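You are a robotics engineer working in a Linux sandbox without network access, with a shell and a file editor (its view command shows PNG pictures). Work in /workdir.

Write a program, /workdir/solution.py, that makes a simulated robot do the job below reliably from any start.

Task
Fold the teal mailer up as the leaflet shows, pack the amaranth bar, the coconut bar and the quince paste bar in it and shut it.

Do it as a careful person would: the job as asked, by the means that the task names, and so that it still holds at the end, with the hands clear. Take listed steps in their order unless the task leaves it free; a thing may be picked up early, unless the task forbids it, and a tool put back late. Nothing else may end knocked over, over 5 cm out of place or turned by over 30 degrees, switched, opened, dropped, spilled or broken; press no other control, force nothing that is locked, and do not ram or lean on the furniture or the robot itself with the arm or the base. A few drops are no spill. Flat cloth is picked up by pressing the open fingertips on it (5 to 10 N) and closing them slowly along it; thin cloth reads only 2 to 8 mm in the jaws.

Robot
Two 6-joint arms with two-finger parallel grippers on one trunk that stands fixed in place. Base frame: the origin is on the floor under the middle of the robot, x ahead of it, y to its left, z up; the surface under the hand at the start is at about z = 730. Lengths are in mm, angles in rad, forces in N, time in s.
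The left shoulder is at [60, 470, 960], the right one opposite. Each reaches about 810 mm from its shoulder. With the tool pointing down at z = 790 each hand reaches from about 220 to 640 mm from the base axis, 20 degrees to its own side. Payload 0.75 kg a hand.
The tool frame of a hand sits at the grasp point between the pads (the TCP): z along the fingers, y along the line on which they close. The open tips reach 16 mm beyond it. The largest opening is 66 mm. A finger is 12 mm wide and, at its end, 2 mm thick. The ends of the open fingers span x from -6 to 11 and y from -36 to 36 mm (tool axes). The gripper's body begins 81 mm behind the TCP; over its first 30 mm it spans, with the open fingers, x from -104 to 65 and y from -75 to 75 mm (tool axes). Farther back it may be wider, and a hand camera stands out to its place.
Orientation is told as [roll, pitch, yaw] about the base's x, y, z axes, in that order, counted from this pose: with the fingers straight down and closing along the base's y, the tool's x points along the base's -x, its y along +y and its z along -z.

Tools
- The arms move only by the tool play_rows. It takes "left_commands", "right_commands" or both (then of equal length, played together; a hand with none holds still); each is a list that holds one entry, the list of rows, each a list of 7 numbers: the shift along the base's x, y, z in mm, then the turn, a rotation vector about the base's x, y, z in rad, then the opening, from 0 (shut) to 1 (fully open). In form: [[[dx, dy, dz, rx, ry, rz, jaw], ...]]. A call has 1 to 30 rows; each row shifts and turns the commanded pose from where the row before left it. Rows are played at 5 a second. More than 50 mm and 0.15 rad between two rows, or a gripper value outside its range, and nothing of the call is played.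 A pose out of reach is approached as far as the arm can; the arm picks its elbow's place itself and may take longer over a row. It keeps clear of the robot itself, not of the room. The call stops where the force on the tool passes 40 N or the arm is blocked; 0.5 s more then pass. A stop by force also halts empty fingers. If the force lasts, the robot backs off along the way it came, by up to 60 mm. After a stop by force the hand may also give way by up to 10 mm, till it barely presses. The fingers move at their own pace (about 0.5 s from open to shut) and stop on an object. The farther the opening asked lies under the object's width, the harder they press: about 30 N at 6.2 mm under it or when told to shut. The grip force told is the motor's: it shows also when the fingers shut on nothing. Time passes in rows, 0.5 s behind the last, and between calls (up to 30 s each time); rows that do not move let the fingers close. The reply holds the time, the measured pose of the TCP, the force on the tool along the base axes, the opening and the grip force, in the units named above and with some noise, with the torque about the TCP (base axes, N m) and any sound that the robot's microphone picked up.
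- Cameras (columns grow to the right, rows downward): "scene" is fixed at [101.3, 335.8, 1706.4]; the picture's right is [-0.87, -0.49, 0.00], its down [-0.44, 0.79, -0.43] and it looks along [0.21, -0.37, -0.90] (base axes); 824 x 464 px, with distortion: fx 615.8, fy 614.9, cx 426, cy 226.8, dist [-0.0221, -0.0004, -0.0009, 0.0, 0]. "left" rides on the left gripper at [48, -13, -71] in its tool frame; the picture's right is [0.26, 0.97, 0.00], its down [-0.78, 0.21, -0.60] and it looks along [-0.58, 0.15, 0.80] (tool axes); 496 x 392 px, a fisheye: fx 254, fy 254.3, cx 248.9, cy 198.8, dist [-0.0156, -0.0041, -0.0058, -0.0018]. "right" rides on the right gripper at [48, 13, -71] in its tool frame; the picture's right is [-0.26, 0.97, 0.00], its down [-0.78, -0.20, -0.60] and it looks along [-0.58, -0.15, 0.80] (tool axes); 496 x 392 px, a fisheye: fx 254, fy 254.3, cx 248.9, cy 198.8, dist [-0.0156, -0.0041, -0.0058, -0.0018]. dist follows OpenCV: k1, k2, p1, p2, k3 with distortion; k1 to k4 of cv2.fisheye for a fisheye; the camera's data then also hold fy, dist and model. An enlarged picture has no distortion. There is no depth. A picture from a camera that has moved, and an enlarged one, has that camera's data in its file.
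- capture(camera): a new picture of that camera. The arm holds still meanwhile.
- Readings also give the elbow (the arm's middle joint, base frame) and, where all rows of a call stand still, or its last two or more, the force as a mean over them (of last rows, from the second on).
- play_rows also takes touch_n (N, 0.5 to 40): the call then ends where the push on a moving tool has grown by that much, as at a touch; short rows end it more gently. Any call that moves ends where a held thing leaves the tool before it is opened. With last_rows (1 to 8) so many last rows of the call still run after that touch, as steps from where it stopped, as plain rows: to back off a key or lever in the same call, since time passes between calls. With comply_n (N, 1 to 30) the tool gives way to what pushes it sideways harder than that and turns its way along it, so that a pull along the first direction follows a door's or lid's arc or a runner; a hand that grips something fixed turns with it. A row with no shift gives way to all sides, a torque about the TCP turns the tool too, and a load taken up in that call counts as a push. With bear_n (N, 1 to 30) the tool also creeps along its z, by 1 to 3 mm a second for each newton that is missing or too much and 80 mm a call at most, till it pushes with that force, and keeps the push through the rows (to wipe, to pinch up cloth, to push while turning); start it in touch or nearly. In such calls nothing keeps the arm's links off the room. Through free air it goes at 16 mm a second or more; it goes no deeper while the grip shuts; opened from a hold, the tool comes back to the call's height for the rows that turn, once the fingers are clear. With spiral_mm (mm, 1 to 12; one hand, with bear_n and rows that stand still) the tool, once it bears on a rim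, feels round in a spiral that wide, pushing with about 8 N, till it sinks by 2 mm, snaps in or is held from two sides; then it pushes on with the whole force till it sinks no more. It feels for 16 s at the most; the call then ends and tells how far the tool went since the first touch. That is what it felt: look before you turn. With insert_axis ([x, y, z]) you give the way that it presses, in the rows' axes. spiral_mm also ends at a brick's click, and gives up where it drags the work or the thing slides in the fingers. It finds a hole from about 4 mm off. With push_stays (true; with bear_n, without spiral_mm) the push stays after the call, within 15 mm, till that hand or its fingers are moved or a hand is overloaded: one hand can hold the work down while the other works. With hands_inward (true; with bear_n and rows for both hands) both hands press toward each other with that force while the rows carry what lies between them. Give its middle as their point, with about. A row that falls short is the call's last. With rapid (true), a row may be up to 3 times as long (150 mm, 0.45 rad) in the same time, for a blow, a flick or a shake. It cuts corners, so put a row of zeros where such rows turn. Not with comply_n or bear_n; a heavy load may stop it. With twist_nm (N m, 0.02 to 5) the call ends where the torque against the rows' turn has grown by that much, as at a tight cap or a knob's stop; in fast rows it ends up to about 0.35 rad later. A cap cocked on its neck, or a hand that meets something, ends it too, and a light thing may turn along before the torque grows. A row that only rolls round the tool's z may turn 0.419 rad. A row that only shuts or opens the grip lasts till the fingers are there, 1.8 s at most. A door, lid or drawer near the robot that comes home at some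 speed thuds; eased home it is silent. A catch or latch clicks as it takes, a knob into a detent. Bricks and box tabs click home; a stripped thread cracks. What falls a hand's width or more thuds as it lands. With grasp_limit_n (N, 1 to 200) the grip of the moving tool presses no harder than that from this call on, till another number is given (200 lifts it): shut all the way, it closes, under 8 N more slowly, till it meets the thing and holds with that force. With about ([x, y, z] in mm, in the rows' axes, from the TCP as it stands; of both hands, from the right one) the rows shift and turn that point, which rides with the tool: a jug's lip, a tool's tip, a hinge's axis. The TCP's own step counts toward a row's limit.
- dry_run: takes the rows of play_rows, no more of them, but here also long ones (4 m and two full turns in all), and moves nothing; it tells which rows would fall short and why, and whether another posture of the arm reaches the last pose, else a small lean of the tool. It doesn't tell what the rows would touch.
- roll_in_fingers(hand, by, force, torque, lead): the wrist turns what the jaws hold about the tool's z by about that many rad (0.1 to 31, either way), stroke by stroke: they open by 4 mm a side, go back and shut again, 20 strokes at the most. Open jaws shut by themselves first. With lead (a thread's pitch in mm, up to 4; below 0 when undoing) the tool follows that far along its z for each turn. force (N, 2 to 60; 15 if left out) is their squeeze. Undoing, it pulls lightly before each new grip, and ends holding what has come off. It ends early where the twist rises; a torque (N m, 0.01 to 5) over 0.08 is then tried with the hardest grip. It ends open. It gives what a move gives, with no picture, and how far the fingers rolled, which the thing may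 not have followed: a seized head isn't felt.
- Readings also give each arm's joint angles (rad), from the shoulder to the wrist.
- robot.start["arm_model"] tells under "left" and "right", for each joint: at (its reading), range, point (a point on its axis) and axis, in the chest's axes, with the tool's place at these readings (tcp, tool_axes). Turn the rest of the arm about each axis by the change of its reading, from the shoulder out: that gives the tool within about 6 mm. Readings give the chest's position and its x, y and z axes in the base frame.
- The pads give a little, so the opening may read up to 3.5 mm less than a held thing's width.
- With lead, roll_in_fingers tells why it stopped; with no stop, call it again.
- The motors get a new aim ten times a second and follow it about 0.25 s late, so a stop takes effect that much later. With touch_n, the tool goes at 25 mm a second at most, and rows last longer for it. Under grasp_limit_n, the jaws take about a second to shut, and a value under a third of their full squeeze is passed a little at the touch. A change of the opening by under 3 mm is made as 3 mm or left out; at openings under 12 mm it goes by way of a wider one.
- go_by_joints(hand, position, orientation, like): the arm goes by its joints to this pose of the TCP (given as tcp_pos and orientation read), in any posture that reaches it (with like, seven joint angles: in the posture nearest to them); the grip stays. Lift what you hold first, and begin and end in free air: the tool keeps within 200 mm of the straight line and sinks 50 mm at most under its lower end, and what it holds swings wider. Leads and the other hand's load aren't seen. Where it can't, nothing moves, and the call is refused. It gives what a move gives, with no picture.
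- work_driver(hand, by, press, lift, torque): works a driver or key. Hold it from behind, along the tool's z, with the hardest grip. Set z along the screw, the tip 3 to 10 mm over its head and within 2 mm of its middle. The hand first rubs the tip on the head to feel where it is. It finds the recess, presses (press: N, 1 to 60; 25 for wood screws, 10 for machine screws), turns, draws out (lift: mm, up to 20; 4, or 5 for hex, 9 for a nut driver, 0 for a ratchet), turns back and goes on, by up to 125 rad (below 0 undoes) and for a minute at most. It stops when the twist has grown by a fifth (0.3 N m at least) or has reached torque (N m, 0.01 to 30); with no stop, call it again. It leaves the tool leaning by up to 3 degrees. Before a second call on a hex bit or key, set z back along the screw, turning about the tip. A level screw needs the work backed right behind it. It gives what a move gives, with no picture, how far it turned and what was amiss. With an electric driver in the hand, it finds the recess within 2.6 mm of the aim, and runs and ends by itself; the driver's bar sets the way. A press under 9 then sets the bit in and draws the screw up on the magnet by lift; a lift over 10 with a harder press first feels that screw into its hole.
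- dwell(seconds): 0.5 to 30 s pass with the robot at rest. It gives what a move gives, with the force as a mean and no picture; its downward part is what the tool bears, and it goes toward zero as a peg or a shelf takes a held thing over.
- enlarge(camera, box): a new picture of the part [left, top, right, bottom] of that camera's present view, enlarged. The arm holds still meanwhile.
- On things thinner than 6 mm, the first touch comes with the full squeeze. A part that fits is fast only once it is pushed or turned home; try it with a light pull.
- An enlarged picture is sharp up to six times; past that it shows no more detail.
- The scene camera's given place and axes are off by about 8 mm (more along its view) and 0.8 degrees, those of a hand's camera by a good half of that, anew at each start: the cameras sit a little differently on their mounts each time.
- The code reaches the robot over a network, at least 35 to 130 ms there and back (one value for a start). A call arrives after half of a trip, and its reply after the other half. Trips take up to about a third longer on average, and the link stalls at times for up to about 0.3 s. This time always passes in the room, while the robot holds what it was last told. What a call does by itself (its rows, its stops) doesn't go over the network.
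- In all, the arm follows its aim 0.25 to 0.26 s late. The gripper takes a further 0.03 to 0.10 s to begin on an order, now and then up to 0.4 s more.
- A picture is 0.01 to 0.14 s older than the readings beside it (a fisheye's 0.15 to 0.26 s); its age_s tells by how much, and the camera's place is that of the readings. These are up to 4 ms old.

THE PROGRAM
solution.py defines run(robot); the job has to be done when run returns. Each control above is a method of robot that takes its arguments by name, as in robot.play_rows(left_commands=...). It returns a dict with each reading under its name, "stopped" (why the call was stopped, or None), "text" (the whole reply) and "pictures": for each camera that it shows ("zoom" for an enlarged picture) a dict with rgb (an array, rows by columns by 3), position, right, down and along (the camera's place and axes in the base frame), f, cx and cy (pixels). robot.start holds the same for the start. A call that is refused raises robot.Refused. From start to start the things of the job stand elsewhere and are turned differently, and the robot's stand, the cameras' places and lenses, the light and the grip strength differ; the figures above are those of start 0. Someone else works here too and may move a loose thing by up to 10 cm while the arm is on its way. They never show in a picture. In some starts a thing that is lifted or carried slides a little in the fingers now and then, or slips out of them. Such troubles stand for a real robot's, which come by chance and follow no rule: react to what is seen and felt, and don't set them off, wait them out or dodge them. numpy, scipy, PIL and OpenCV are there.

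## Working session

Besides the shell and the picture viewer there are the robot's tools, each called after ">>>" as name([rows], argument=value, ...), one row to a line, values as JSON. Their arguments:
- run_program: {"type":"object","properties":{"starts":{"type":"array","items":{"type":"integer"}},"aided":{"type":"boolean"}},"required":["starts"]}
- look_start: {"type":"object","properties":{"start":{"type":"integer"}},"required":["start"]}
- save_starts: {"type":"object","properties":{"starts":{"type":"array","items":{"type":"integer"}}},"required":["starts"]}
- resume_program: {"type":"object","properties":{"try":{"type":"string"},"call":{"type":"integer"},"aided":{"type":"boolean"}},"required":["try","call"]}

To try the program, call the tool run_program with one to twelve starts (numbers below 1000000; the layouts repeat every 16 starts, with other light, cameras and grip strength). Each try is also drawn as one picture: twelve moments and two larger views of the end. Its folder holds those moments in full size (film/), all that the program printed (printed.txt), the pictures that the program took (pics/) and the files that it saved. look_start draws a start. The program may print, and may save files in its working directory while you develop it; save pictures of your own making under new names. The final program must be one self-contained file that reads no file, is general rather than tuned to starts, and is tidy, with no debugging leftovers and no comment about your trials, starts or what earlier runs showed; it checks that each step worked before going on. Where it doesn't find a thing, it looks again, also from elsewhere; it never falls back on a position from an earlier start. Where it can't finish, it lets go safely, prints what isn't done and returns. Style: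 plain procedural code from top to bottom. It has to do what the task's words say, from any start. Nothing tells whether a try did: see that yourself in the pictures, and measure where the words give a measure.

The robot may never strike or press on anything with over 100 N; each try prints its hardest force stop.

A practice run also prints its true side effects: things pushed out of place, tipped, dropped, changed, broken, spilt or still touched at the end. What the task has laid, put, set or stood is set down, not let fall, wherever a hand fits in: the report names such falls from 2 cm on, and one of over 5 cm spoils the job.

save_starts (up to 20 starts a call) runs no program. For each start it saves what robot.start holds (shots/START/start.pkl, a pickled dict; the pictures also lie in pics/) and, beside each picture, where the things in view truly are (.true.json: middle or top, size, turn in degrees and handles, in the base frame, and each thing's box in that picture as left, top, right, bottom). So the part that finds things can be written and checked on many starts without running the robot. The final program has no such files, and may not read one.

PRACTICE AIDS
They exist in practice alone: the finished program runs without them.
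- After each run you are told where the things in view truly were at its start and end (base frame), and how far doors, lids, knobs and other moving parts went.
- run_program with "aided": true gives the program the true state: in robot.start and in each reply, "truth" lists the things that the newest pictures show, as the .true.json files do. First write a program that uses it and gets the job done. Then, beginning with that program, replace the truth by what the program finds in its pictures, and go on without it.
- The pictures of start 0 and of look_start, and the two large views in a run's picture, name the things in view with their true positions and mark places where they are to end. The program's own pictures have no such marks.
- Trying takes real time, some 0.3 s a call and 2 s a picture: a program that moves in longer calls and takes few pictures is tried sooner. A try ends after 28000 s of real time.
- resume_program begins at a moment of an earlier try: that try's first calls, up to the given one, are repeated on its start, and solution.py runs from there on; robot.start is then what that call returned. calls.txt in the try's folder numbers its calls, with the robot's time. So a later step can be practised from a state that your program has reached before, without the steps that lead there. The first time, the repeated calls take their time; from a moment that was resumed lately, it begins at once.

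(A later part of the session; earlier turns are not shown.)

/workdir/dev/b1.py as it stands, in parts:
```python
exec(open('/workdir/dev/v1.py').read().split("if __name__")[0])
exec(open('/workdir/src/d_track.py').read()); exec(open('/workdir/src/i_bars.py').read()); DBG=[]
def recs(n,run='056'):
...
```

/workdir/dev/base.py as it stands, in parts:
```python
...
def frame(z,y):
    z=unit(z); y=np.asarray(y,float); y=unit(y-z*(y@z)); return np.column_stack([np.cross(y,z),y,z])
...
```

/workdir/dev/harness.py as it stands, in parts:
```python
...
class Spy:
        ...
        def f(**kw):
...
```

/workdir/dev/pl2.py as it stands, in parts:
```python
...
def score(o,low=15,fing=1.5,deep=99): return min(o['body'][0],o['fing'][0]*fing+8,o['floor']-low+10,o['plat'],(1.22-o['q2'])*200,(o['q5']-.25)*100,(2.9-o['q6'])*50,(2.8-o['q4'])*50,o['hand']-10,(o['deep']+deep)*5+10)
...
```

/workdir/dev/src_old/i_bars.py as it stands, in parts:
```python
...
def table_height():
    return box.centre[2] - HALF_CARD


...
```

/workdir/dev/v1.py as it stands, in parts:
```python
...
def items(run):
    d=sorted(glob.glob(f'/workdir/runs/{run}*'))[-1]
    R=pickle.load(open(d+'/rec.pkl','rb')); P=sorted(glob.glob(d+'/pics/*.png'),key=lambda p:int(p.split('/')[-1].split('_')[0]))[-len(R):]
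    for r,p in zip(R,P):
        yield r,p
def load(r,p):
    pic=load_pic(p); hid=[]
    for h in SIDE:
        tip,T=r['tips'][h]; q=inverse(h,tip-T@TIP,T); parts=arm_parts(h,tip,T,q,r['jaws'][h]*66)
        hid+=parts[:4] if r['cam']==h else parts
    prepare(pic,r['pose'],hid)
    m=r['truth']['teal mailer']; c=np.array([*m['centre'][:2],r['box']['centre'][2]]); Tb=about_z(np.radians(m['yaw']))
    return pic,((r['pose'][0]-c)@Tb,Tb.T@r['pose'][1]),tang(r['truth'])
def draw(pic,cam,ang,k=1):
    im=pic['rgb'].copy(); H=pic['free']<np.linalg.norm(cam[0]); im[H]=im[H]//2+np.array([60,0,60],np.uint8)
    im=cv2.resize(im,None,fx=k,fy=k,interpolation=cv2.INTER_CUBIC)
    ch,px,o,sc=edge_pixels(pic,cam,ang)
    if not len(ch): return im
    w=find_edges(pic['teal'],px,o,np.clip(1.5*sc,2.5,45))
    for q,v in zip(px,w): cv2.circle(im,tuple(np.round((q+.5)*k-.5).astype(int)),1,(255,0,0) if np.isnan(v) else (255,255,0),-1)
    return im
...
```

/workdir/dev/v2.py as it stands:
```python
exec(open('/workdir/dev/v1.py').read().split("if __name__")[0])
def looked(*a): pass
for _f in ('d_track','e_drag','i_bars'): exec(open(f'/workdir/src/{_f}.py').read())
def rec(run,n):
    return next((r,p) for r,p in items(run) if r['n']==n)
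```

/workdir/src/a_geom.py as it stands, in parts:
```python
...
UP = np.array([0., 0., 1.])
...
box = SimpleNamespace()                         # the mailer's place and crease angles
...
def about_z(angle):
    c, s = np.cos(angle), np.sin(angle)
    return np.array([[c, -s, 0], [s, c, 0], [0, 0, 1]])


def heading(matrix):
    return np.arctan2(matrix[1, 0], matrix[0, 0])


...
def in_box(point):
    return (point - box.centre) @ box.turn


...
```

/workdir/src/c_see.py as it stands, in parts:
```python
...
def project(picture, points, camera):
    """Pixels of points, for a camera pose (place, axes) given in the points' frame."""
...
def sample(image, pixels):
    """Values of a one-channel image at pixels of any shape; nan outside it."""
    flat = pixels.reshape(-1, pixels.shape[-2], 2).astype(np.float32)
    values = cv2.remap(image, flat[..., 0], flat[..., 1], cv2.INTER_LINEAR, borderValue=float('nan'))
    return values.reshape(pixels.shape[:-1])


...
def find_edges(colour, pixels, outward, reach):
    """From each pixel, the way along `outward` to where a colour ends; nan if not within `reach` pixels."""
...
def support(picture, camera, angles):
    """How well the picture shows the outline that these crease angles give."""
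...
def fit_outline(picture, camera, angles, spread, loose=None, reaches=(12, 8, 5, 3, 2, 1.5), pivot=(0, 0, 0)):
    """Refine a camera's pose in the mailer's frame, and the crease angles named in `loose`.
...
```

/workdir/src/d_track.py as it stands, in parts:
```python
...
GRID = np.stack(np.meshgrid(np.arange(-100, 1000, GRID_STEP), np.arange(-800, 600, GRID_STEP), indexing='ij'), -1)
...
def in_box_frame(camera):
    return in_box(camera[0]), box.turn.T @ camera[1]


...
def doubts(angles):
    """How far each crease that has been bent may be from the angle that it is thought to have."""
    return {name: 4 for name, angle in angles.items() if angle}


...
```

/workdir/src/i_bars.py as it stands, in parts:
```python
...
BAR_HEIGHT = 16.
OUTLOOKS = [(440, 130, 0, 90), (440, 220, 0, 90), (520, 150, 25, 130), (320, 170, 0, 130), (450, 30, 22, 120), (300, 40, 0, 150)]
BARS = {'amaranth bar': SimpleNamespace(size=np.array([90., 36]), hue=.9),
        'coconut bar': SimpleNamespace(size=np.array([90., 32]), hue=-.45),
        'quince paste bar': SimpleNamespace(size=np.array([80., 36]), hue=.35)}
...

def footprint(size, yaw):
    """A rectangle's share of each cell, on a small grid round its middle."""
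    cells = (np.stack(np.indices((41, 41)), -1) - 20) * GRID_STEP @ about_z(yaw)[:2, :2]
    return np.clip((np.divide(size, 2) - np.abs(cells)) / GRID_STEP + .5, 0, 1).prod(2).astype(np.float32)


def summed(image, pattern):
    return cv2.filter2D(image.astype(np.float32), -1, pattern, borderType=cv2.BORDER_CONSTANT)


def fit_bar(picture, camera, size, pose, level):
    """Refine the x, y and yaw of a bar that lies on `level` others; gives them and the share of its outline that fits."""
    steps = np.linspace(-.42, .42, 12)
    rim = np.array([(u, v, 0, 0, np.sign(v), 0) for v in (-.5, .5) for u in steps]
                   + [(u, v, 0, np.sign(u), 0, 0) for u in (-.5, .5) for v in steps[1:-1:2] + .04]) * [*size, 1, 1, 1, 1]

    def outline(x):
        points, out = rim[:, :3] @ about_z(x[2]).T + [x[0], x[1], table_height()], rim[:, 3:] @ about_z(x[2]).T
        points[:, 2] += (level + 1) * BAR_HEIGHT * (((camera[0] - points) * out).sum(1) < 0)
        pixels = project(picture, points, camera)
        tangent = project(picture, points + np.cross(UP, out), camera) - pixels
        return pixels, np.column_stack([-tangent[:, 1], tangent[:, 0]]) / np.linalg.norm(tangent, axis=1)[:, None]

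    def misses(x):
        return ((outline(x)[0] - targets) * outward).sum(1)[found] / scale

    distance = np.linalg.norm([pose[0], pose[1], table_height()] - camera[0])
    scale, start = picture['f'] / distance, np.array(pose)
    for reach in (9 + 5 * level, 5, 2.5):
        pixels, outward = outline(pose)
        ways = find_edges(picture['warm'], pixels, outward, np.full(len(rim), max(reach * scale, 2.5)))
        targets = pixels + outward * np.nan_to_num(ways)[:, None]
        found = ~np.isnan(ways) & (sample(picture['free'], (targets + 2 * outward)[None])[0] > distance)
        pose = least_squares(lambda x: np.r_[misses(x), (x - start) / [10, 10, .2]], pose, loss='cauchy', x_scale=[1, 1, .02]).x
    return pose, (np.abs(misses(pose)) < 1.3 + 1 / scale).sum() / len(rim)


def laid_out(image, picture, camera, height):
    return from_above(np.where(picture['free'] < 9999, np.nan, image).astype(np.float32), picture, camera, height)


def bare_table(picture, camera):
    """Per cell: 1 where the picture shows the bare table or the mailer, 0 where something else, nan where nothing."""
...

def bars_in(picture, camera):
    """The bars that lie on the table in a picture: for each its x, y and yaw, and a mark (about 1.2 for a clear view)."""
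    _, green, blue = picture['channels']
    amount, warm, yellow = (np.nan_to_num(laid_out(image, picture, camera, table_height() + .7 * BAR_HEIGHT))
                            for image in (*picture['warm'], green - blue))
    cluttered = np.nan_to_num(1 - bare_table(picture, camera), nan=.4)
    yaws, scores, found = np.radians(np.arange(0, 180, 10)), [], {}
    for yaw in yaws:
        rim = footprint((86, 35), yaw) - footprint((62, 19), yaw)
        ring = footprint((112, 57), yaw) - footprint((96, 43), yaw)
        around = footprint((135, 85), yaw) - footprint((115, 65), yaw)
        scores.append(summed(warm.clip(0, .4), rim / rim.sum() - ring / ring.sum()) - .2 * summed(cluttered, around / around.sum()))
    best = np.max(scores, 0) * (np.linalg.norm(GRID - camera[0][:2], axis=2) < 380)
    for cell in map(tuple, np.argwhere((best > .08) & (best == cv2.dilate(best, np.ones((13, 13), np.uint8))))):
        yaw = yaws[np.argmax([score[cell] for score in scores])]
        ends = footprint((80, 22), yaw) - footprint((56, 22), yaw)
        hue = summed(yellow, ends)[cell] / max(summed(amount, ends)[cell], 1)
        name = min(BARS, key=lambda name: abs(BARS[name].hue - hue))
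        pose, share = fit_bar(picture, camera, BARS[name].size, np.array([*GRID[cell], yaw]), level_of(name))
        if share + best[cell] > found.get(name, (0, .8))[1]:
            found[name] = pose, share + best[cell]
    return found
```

View /tmp/a.png

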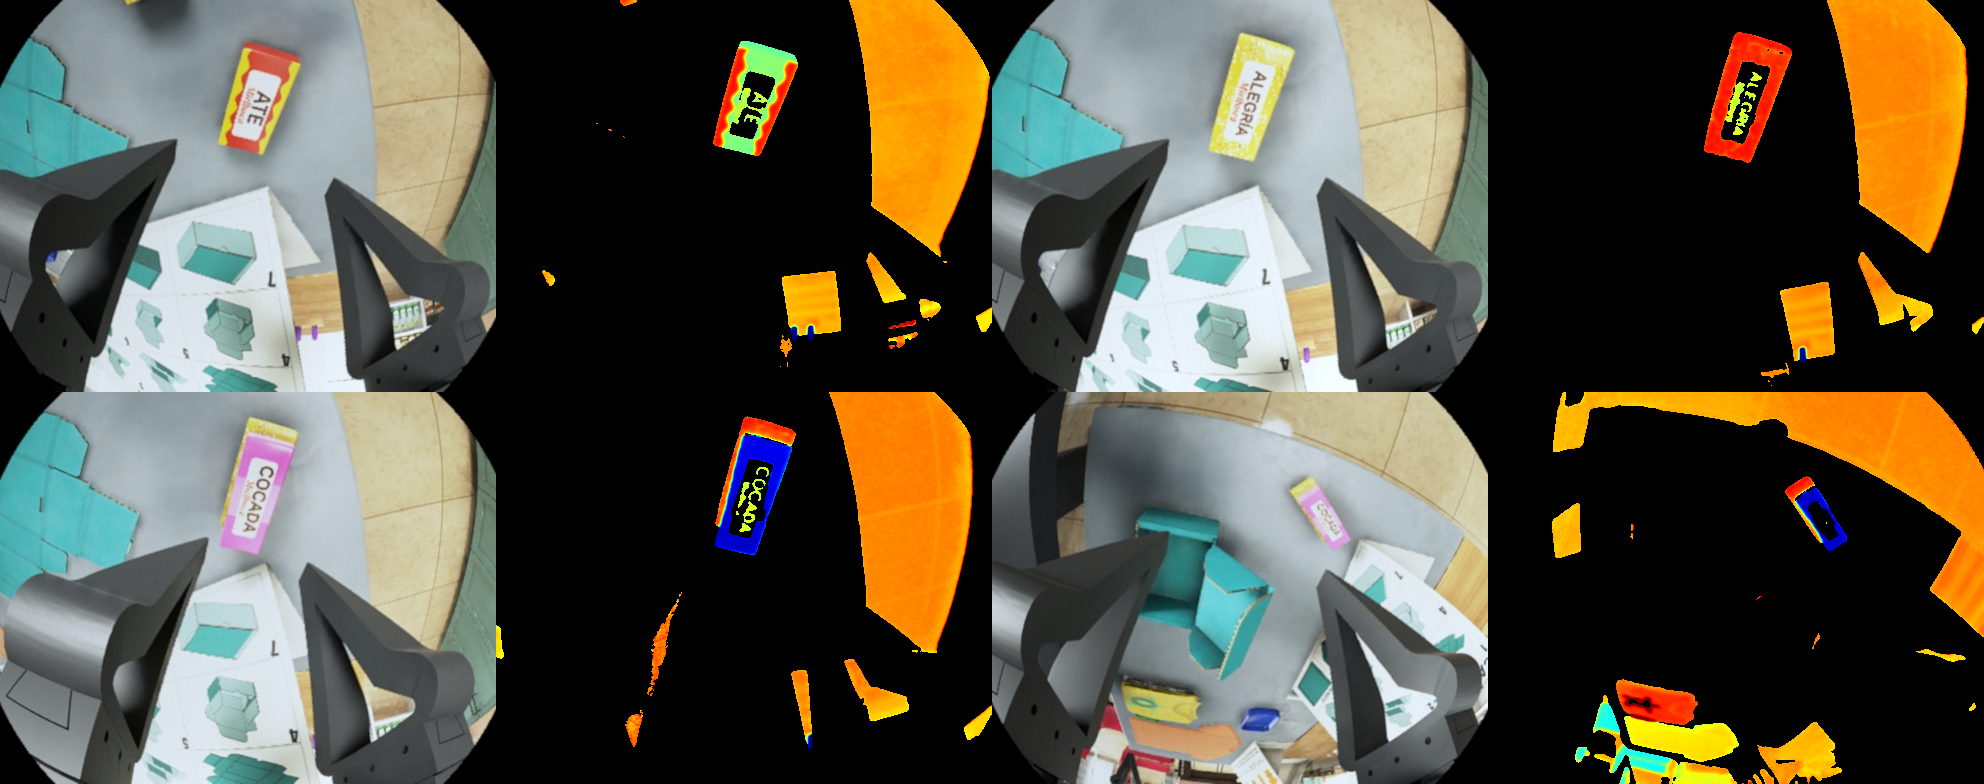

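```bash
cd /workdir; python3 - <<'E'
p='src/i_bars.py'; s=open(p).read()
s=s[:s.index('BARS = {')]+'''BARS = {'amaranth bar': SimpleNamespace(size=np.array([90., 36]), hues=(.55, 9), end_hue=.9),
        'coconut bar': SimpleNamespace(size=np.array([90., 32]), hues=(-9, -.15), end_hue=-.45),
        'quince paste bar': SimpleNamespace(size=np.array([80., 36]), hues=(-.2, 9), end_hue=.35)}
# A bar's pose is its x, y and yaw, and the height of its underside over the table.


def level_of(pose):
    """How many bars lie under one at this pose."""
    return max(round(pose[3] / BAR_HEIGHT), 0)


'''+s[s.index('def footprint'):s.index('def fit_bar')]+'''def fit_bar(picture, camera, colour, size, start):
    """Refine the pose of a bar of this colour; gives it and the share of its outline that fits."""
    rim = np.array([(u, v, 0, 0, np.sign(v), 0) for v in (-.5, .5) for u in np.linspace(-.42, .42, 10)]
                   + [(u, v, 0, np.sign(u), 0, 0) for u in (-.5, .5) for v in np.linspace(-.35, .35, 6)]) * [*size, 1, 1, 1, 1]

    def outline(x):
        points, out = rim[:, :3] @ about_z(x[2]).T + [x[0], x[1], table_height() + x[3]], rim[:, 3:] @ about_z(x[2]).T
        points[:, 2] += BAR_HEIGHT * (((camera[0] - points) * out).sum(1) < 0)
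        pixels = project(picture, points, camera)
        tangent = project(picture, points + np.cross(UP, out), camera) - pixels
        return pixels, np.column_stack([-tangent[:, 1], tangent[:, 0]]) / np.linalg.norm(tangent, axis=1)[:, None]

    def misses(x):
        return ((outline(x)[0] - targets) * outward).sum(1)[found] / scale

    distance = np.linalg.norm([*start[:2], table_height() + start[3]] - camera[0])
    scale, pose = picture['f'] / distance, start
    for reach in (10, 5, 2.5):
        pixels, outward = outline(pose)
        ways = find_edges(colour, pixels, outward, np.full(len(rim), max(reach * scale, 2.5)))
        targets = pixels + outward * np.nan_to_num(ways)[:, None]
        found = ~np.isnan(ways) & (sample(picture['free'], (targets + 2 * outward)[None])[0] > distance)
        pose = least_squares(lambda x: np.r_[misses(x), (x - start) / [20, 20, .2, 20]], pose,
                             loss='cauchy', x_scale=[1, 1, .02, 2]).x
    return pose, (np.abs(misses(pose)) < .8 + 1 / scale).sum() / len(rim)


'''+s[s.index('def laid_out'):s.index('def bars_in')]+'''def bar_in(picture, camera, name):
    """A bar's pose in a picture and a mark for it: about 1.2 for a clear view, 0 if it is not seen."""
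    (_, green, blue), bar = picture['channels'], BARS[name]
    hue = (green - blue) / picture['warm'][0].clip(1)
    colour = [image * ((hue > bar.hues[0]) & (hue < bar.hues[1])) for image in picture['warm']]
    cluttered = np.nan_to_num(1 - bare_table(picture, camera), nan=.4)
    yaws, found = np.radians(np.arange(0, 180, 10)), [(None, 0)]
    for height in BAR_HEIGHT * np.arange(len(BARS)):
        amount, share, yellow = (np.nan_to_num(laid_out(image, picture, camera, table_height() + height + .7 * BAR_HEIGHT))
                                 for image in (*colour, hue * colour[0]))
        scores = [summed(share.clip(0, .4), frame((86, 35), (62, 19), yaw) - frame((112, 57), (96, 43), yaw))
                  - .2 * summed(cluttered, frame((135, 85), (115, 65), yaw)) for yaw in yaws]
        best = np.max(scores, 0) * (np.linalg.norm(GRID - camera[0][:2], axis=2) < 380)
        for cell in map(tuple, np.argwhere((best > .08) & (best == cv2.dilate(best, np.ones((13, 13), np.uint8))))):
            yaw = yaws[np.argmax([score[cell] for score in scores])]
            ends = frame((80, 22), (56, 22), yaw)
            end_hue = summed(yellow, ends)[cell] / max(summed(amount, ends)[cell], 1)
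            if bar is min(BARS.values(), key=lambda bar: abs(bar.end_hue - end_hue)):
                pose, fitting = fit_bar(picture, camera, colour, bar.size, np.array([*GRID[cell], yaw, height]))
                found.append((pose, (fitting + best[cell]) * (-10 < pose[3] < 42)))
    pose, mark = max(found, key=lambda pair: pair[1])
    return pose, mark * (mark > .8)
'''
s=s.replace('''def summed(''','''def frame(outer, inner, yaw):
    """Weights that take the mean over a rectangle without its middle."""
    weights = footprint(outer, yaw) - footprint(inner, yaw)
    return weights / weights.sum()


def summed(''')
open(p,'w').write(s)
E
cat > /tmp/t.py <<'E'
exec(open('/workdir/dev/v2.py').read())
for run in sys.argv[1:]:
    line=run; t0=time.time(); k=0
    for r,p in items(run):
        if r['cam']!='left' or r['n']<=18 or r['jaws']['left']<.99 or not any(n in r['fresh'] for n in BARS) or r['tips']['left'][0][2]<800: continue
        pic,_,_=load(r,p); box.centre=r['box']['centre']; m=r['truth']['teal mailer']; dA=heading(r['box']['turn'])-np.radians(m['yaw']); line+=f" |{'F' if r['tips']['left'][0][2]>930 else 'N'}{r['n']} "
        for name in BARS:
            pose,mark=bar_in(pic,r['pose'],name); k+=1
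            if not mark: continue
            t=r['truth'][name]; c=about_z(dA)[:2,:2]@(np.array(t['centre'][:2])-m['centre'][:2])+r['box']['centre'][:2]
            e=np.linalg.norm(pose[:2]-c); line+=f"{name[0] if e<25 else '!'+name[0].upper()}{round((t['centre'][2]-738)/16) or ''}:{mark*10:.0f},{e:.0f},{pose[3]-t['centre'][2]+738:+.0f} "
    print(line,'%.1fs'%((time.time()-t0)/max(k,1)))
E
python3 /tmp/t.py 059_start17 059_start26 058_start17 058_start26 058_start22 057_start26
```

```text
059_start17 |F20 a:14,2,+0 c:14,3,-4 q:14,2,+0  |F22 a:13,4,-0 c:12,5,-6 q:13,6,-4  |N24 q:14,1,-1  |N26 a:13,1,+0 q:13,5,-4  |F40 a1:13,1,+3 c:14,3,-4  |F42 a1:12,1,+3 c:13,5,-5  |N44 a1:13,1,-1  |N46 a1:8,2,-1 c:13,4,-5  |F61 c2:12,6,-4  |F63 c2:10,13,-12  |F65 c2:13,5,-3  |F67 c2:12,6,-2 !Q:11,376,+13  |F69 c2:13,4,-6  |F71 !Q:11,418,-6  |F529 c2:13,7,-5  |F531 c2:9,13,-14  |F533 c2:13,5,-3  |F535 c2:12,9,-4 !Q:11,373,+12  |F537 c2:13,7,-6  |F539 !Q:11,414,-8  |F548 c2:12,5,-6  |F550 c2:9,12,-11  |F552 c2:13,4,-3  |F554 c2:12,8,-4 !Q:11,375,+13  |F556 c2:13,3,-7  |F558 !Q:11,416,-7  0.9s
059_start26 |F20 a:14,5,+0 c:13,4,-2 q:13,7,+3  |F22 a:13,6,+0 c:13,6,-2  |N24 q:13,1,-2  |N26 a:13,1,-2 q:12,4,-3  |F40 a:14,5,-1 c:13,5,-2 q:12,7,+2  |F42 a:13,6,+1 c:13,7,-2  |N44 a:13,3,-1 q:11,2,-2  |F59 a:13,4,+1 c:13,4,-2 q:12,4,-3  |F61 a:13,6,-2 c:13,7,-3  |N63 a:13,3,-1 q:13,1,-3  |N65 a:10,0,-4 c:13,2,-2 q:12,2,-5  |F80 c1:12,3,-0 q:11,5,+1  |F82 c1:13,8,-8  0.9s
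058_start17 |F20 a:14,2,+1 c:14,2,-4 q:14,1,-0  |F22 a:13,2,+0 c:12,6,-7 q:14,5,-5  |N24 q:14,0,-1  |N26 a:13,0,-0 q:13,3,-3  |F40 a1:13,1,+2 c:14,3,-2  |F42 a1:12,1,+3 c:12,6,-5  |N44 a1:13,2,-2  |N46 a1:8,4,-3 c:13,3,-5  |F61 c2:12,6,-6  |F63 c2:12,9,-8  |F65 c2:13,4,-4  |F67 c2:13,14,-11 !Q:11,377,+12  |F69 c2:13,4,-7  |F71 !Q:11,418,-10  0.8s
058_start26 |F20 a:13,6,+0 c:13,5,-1 q:13,8,+3  |F22 a:13,7,+1 c:13,7,-1  |N24 q:13,1,-3  |N26 a:13,1,-2 q:12,4,-3  |F41 a1:12,4,-4 c:13,5,-2  |F43 c:13,6,-1  |N45 a1:11,3,-5 c:13,3,-1  0.7s
058_start22 |F20 a:9,4,+6 q:13,6,-2  |F22 a:13,5,+3 c:14,3,-3 q:13,5,+0  |N24 a:8,1,-1 c:13,1,+0 q:11,9,-5  |F38 q:13,6,-2  |F40 a:13,5,+5 c:13,4,-2 q:13,5,-1  0.7s
057_start26 |F20 a:14,6,+1 c:13,5,-1 q:12,7,+1  |F22 a:13,7,+1 c:13,7,-1  |N24 a:8,3,-4 q:13,1,-2  |N26 a:13,1,-2 q:12,3,-3  |F41 a1:11,5,-11 c:13,5,-2  |F43 c:13,6,-1  |F45 a1:12,6,-7 c:13,6,+2 !Q:11,445,+17  |F52 a1:11,3,-4 c:13,5,-1  |F54 c:13,6,-2  |F56 a1:12,5,-7 c:13,6,+1 !Q:11,445,+18  |F63 a1:12,3,-5 c:13,5,-2  |F65 c:13,7,-2  |F67 a1:12,5,-6 c:13,6,+1 !Q:11,445,+18  |F74 a1:11,3,-9 c:13,5,-2  |F76 c:13,7,-2  |F78 a1:12,9,-11 c:13,7,+3 !Q:11,445,+18  0.7s
```

```bash
cd /workdir; cat > /tmp/t.py <<'E'
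exec(open('/workdir/dev/v2.py').read())
ims=[]
for run,n in (('059_start17',67),('059_start17',71),('057_start26',45)):
    r,p=rec(run,n); pic,_,_=load(r,p); box.centre=r['box']['centre']; pose,mark=bar_in(pic,r['pose'],'quince paste bar'); print(pose,mark)
    im=pic['rgb'].copy(); q=project(pic,np.array([[*pose[:2],738+pose[3]]]),r['pose'])[0]; cv2.circle(im,tuple(q.astype(int)),30,(255,0,255),1); ims.append(im)
out(ims,3)
E
python3 /tmp/t.py
```

```text
[192.54  17.95   1.57  13.36] 1.107315570116043
[187.3  -85.89   1.58  -6.04] 1.0870093703269958
[192.53  24.72   1.55  17.28] 1.0831983983516693
```

View /tmp/a.png

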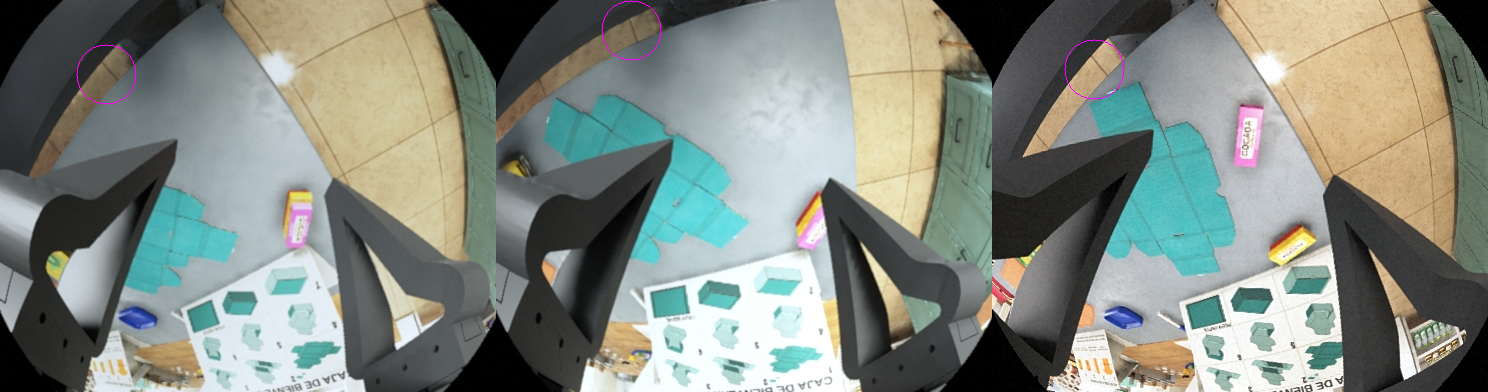

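```bash
cd /workdir; cat > /tmp/t.py <<'E'
exec(open('/workdir/dev/v2.py').read())
ims=[]
for run,n,name in (('059_start22',273,'front'),('059_start17',125,'tuck'),('059_start22',264,'front'),('059_start22',430,None)):
    r,p=rec(run,n); pic,tcam,tang_=load(r,p); vars(box).update(r['box']); cam=in_box_frame(r['pose']); tip=in_box(r['tips'][r['cam']][0]); A=box.angles
    fit=lambda s,a: fit_outline(pic,s,a,(4,4,2,.012,.012,.025),doubts(a),pivot=tip)
    t=time.time(); near,a2,k,sh=fit(cam,A); print(run,n,k,round(sh,2),round(time.time()-t,2),'true',tang_.get(name))
    if name:
        for c in (cam,near): print(' ',[round(support(pic,c,{**a2,name:v})) for v in range(0,26,2)])
        for v in (4,8,12,16,20): f=fit(cam,{**A,name:v}); print('  ',v,round(f[1][name],1),f[2],round(f[3],2),round(support(pic,f[0],f[1])),end=';')
        print()
    else: print({k:round(v) for k,v in A.items() if v}, {k:round(v) for k,v in tang_.items() if abs(v)>1}); f=fit(tcam,tang_); print(f[2:]); ims.append(draw(pic,*f[:2]))
    ims.append(draw(pic,near,a2))
out(ims,3)
E
python3 /tmp/t.py
```

```text
059_start22 273 94 0.55 0.14 true 17.1
  [41, 45, 43, 48, 54, 61, 68, 80, 85, 78, 65, 54, 36]
  [99, 72, 74, 68, 62, 57, 51, 43, 34, 27, 24, 22, 16]
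   4 15.3 99 0.79 103;   8 15.8 99 0.79 104;   12 16.2 100 0.8 104;   16 16.5 101 0.81 105;   20 17.0 103 0.82 105;
059_start17 125 74 0.54 0.12 true 10.2
  [-18, -18, -18, -6, -5, -4, -2, 1, 5, 9, 12, 17, 19]
  [96, 78, 78, 75, 72, 69, 66, 63, 62, 51, 46, 45, 45]
   4 9.8 105 0.9 102;   8 10.2 104 0.89 102;   12 10.6 106 0.91 102;   16 10.9 105 0.9 102;   20 11.3 105 0.9 102;
059_start22 264 124 0.73 0.15 true 5.3
  [59, 66, 59, 68, 73, 76, 72, 62, 53, 44, 36, 19, 12]
  [131, 102, 98, 85, 76, 68, 60, 53, 40, 29, 27, 27, 24]
   4 5.3 114 0.85 114;   8 5.9 111 0.85 112;   12 6.3 112 0.85 112;   16 6.8 112 0.85 111;   20 7.4 112 0.86 110;
059_start22 430 54 0.5 0.22 true None
{'front': 86, 'back': 84, 'lid': 7, 'tuck': 87, 'left outer': 90, 'left top': 81, 'left inner': 98, 'left front ear': 93, 'left back ear': 93, 'right front ear': 96, 'right back ear': 94} {'front': 88, 'back': 88, 'right front ear': 90, 'right back ear': 89, 'left outer': 90, 'left front ear': 89, 'left back ear': 89, 'lid': 8, 'left inner': 97, 'left top': 82, 'tuck': 86}
(63, 0.7078651685393258)
```

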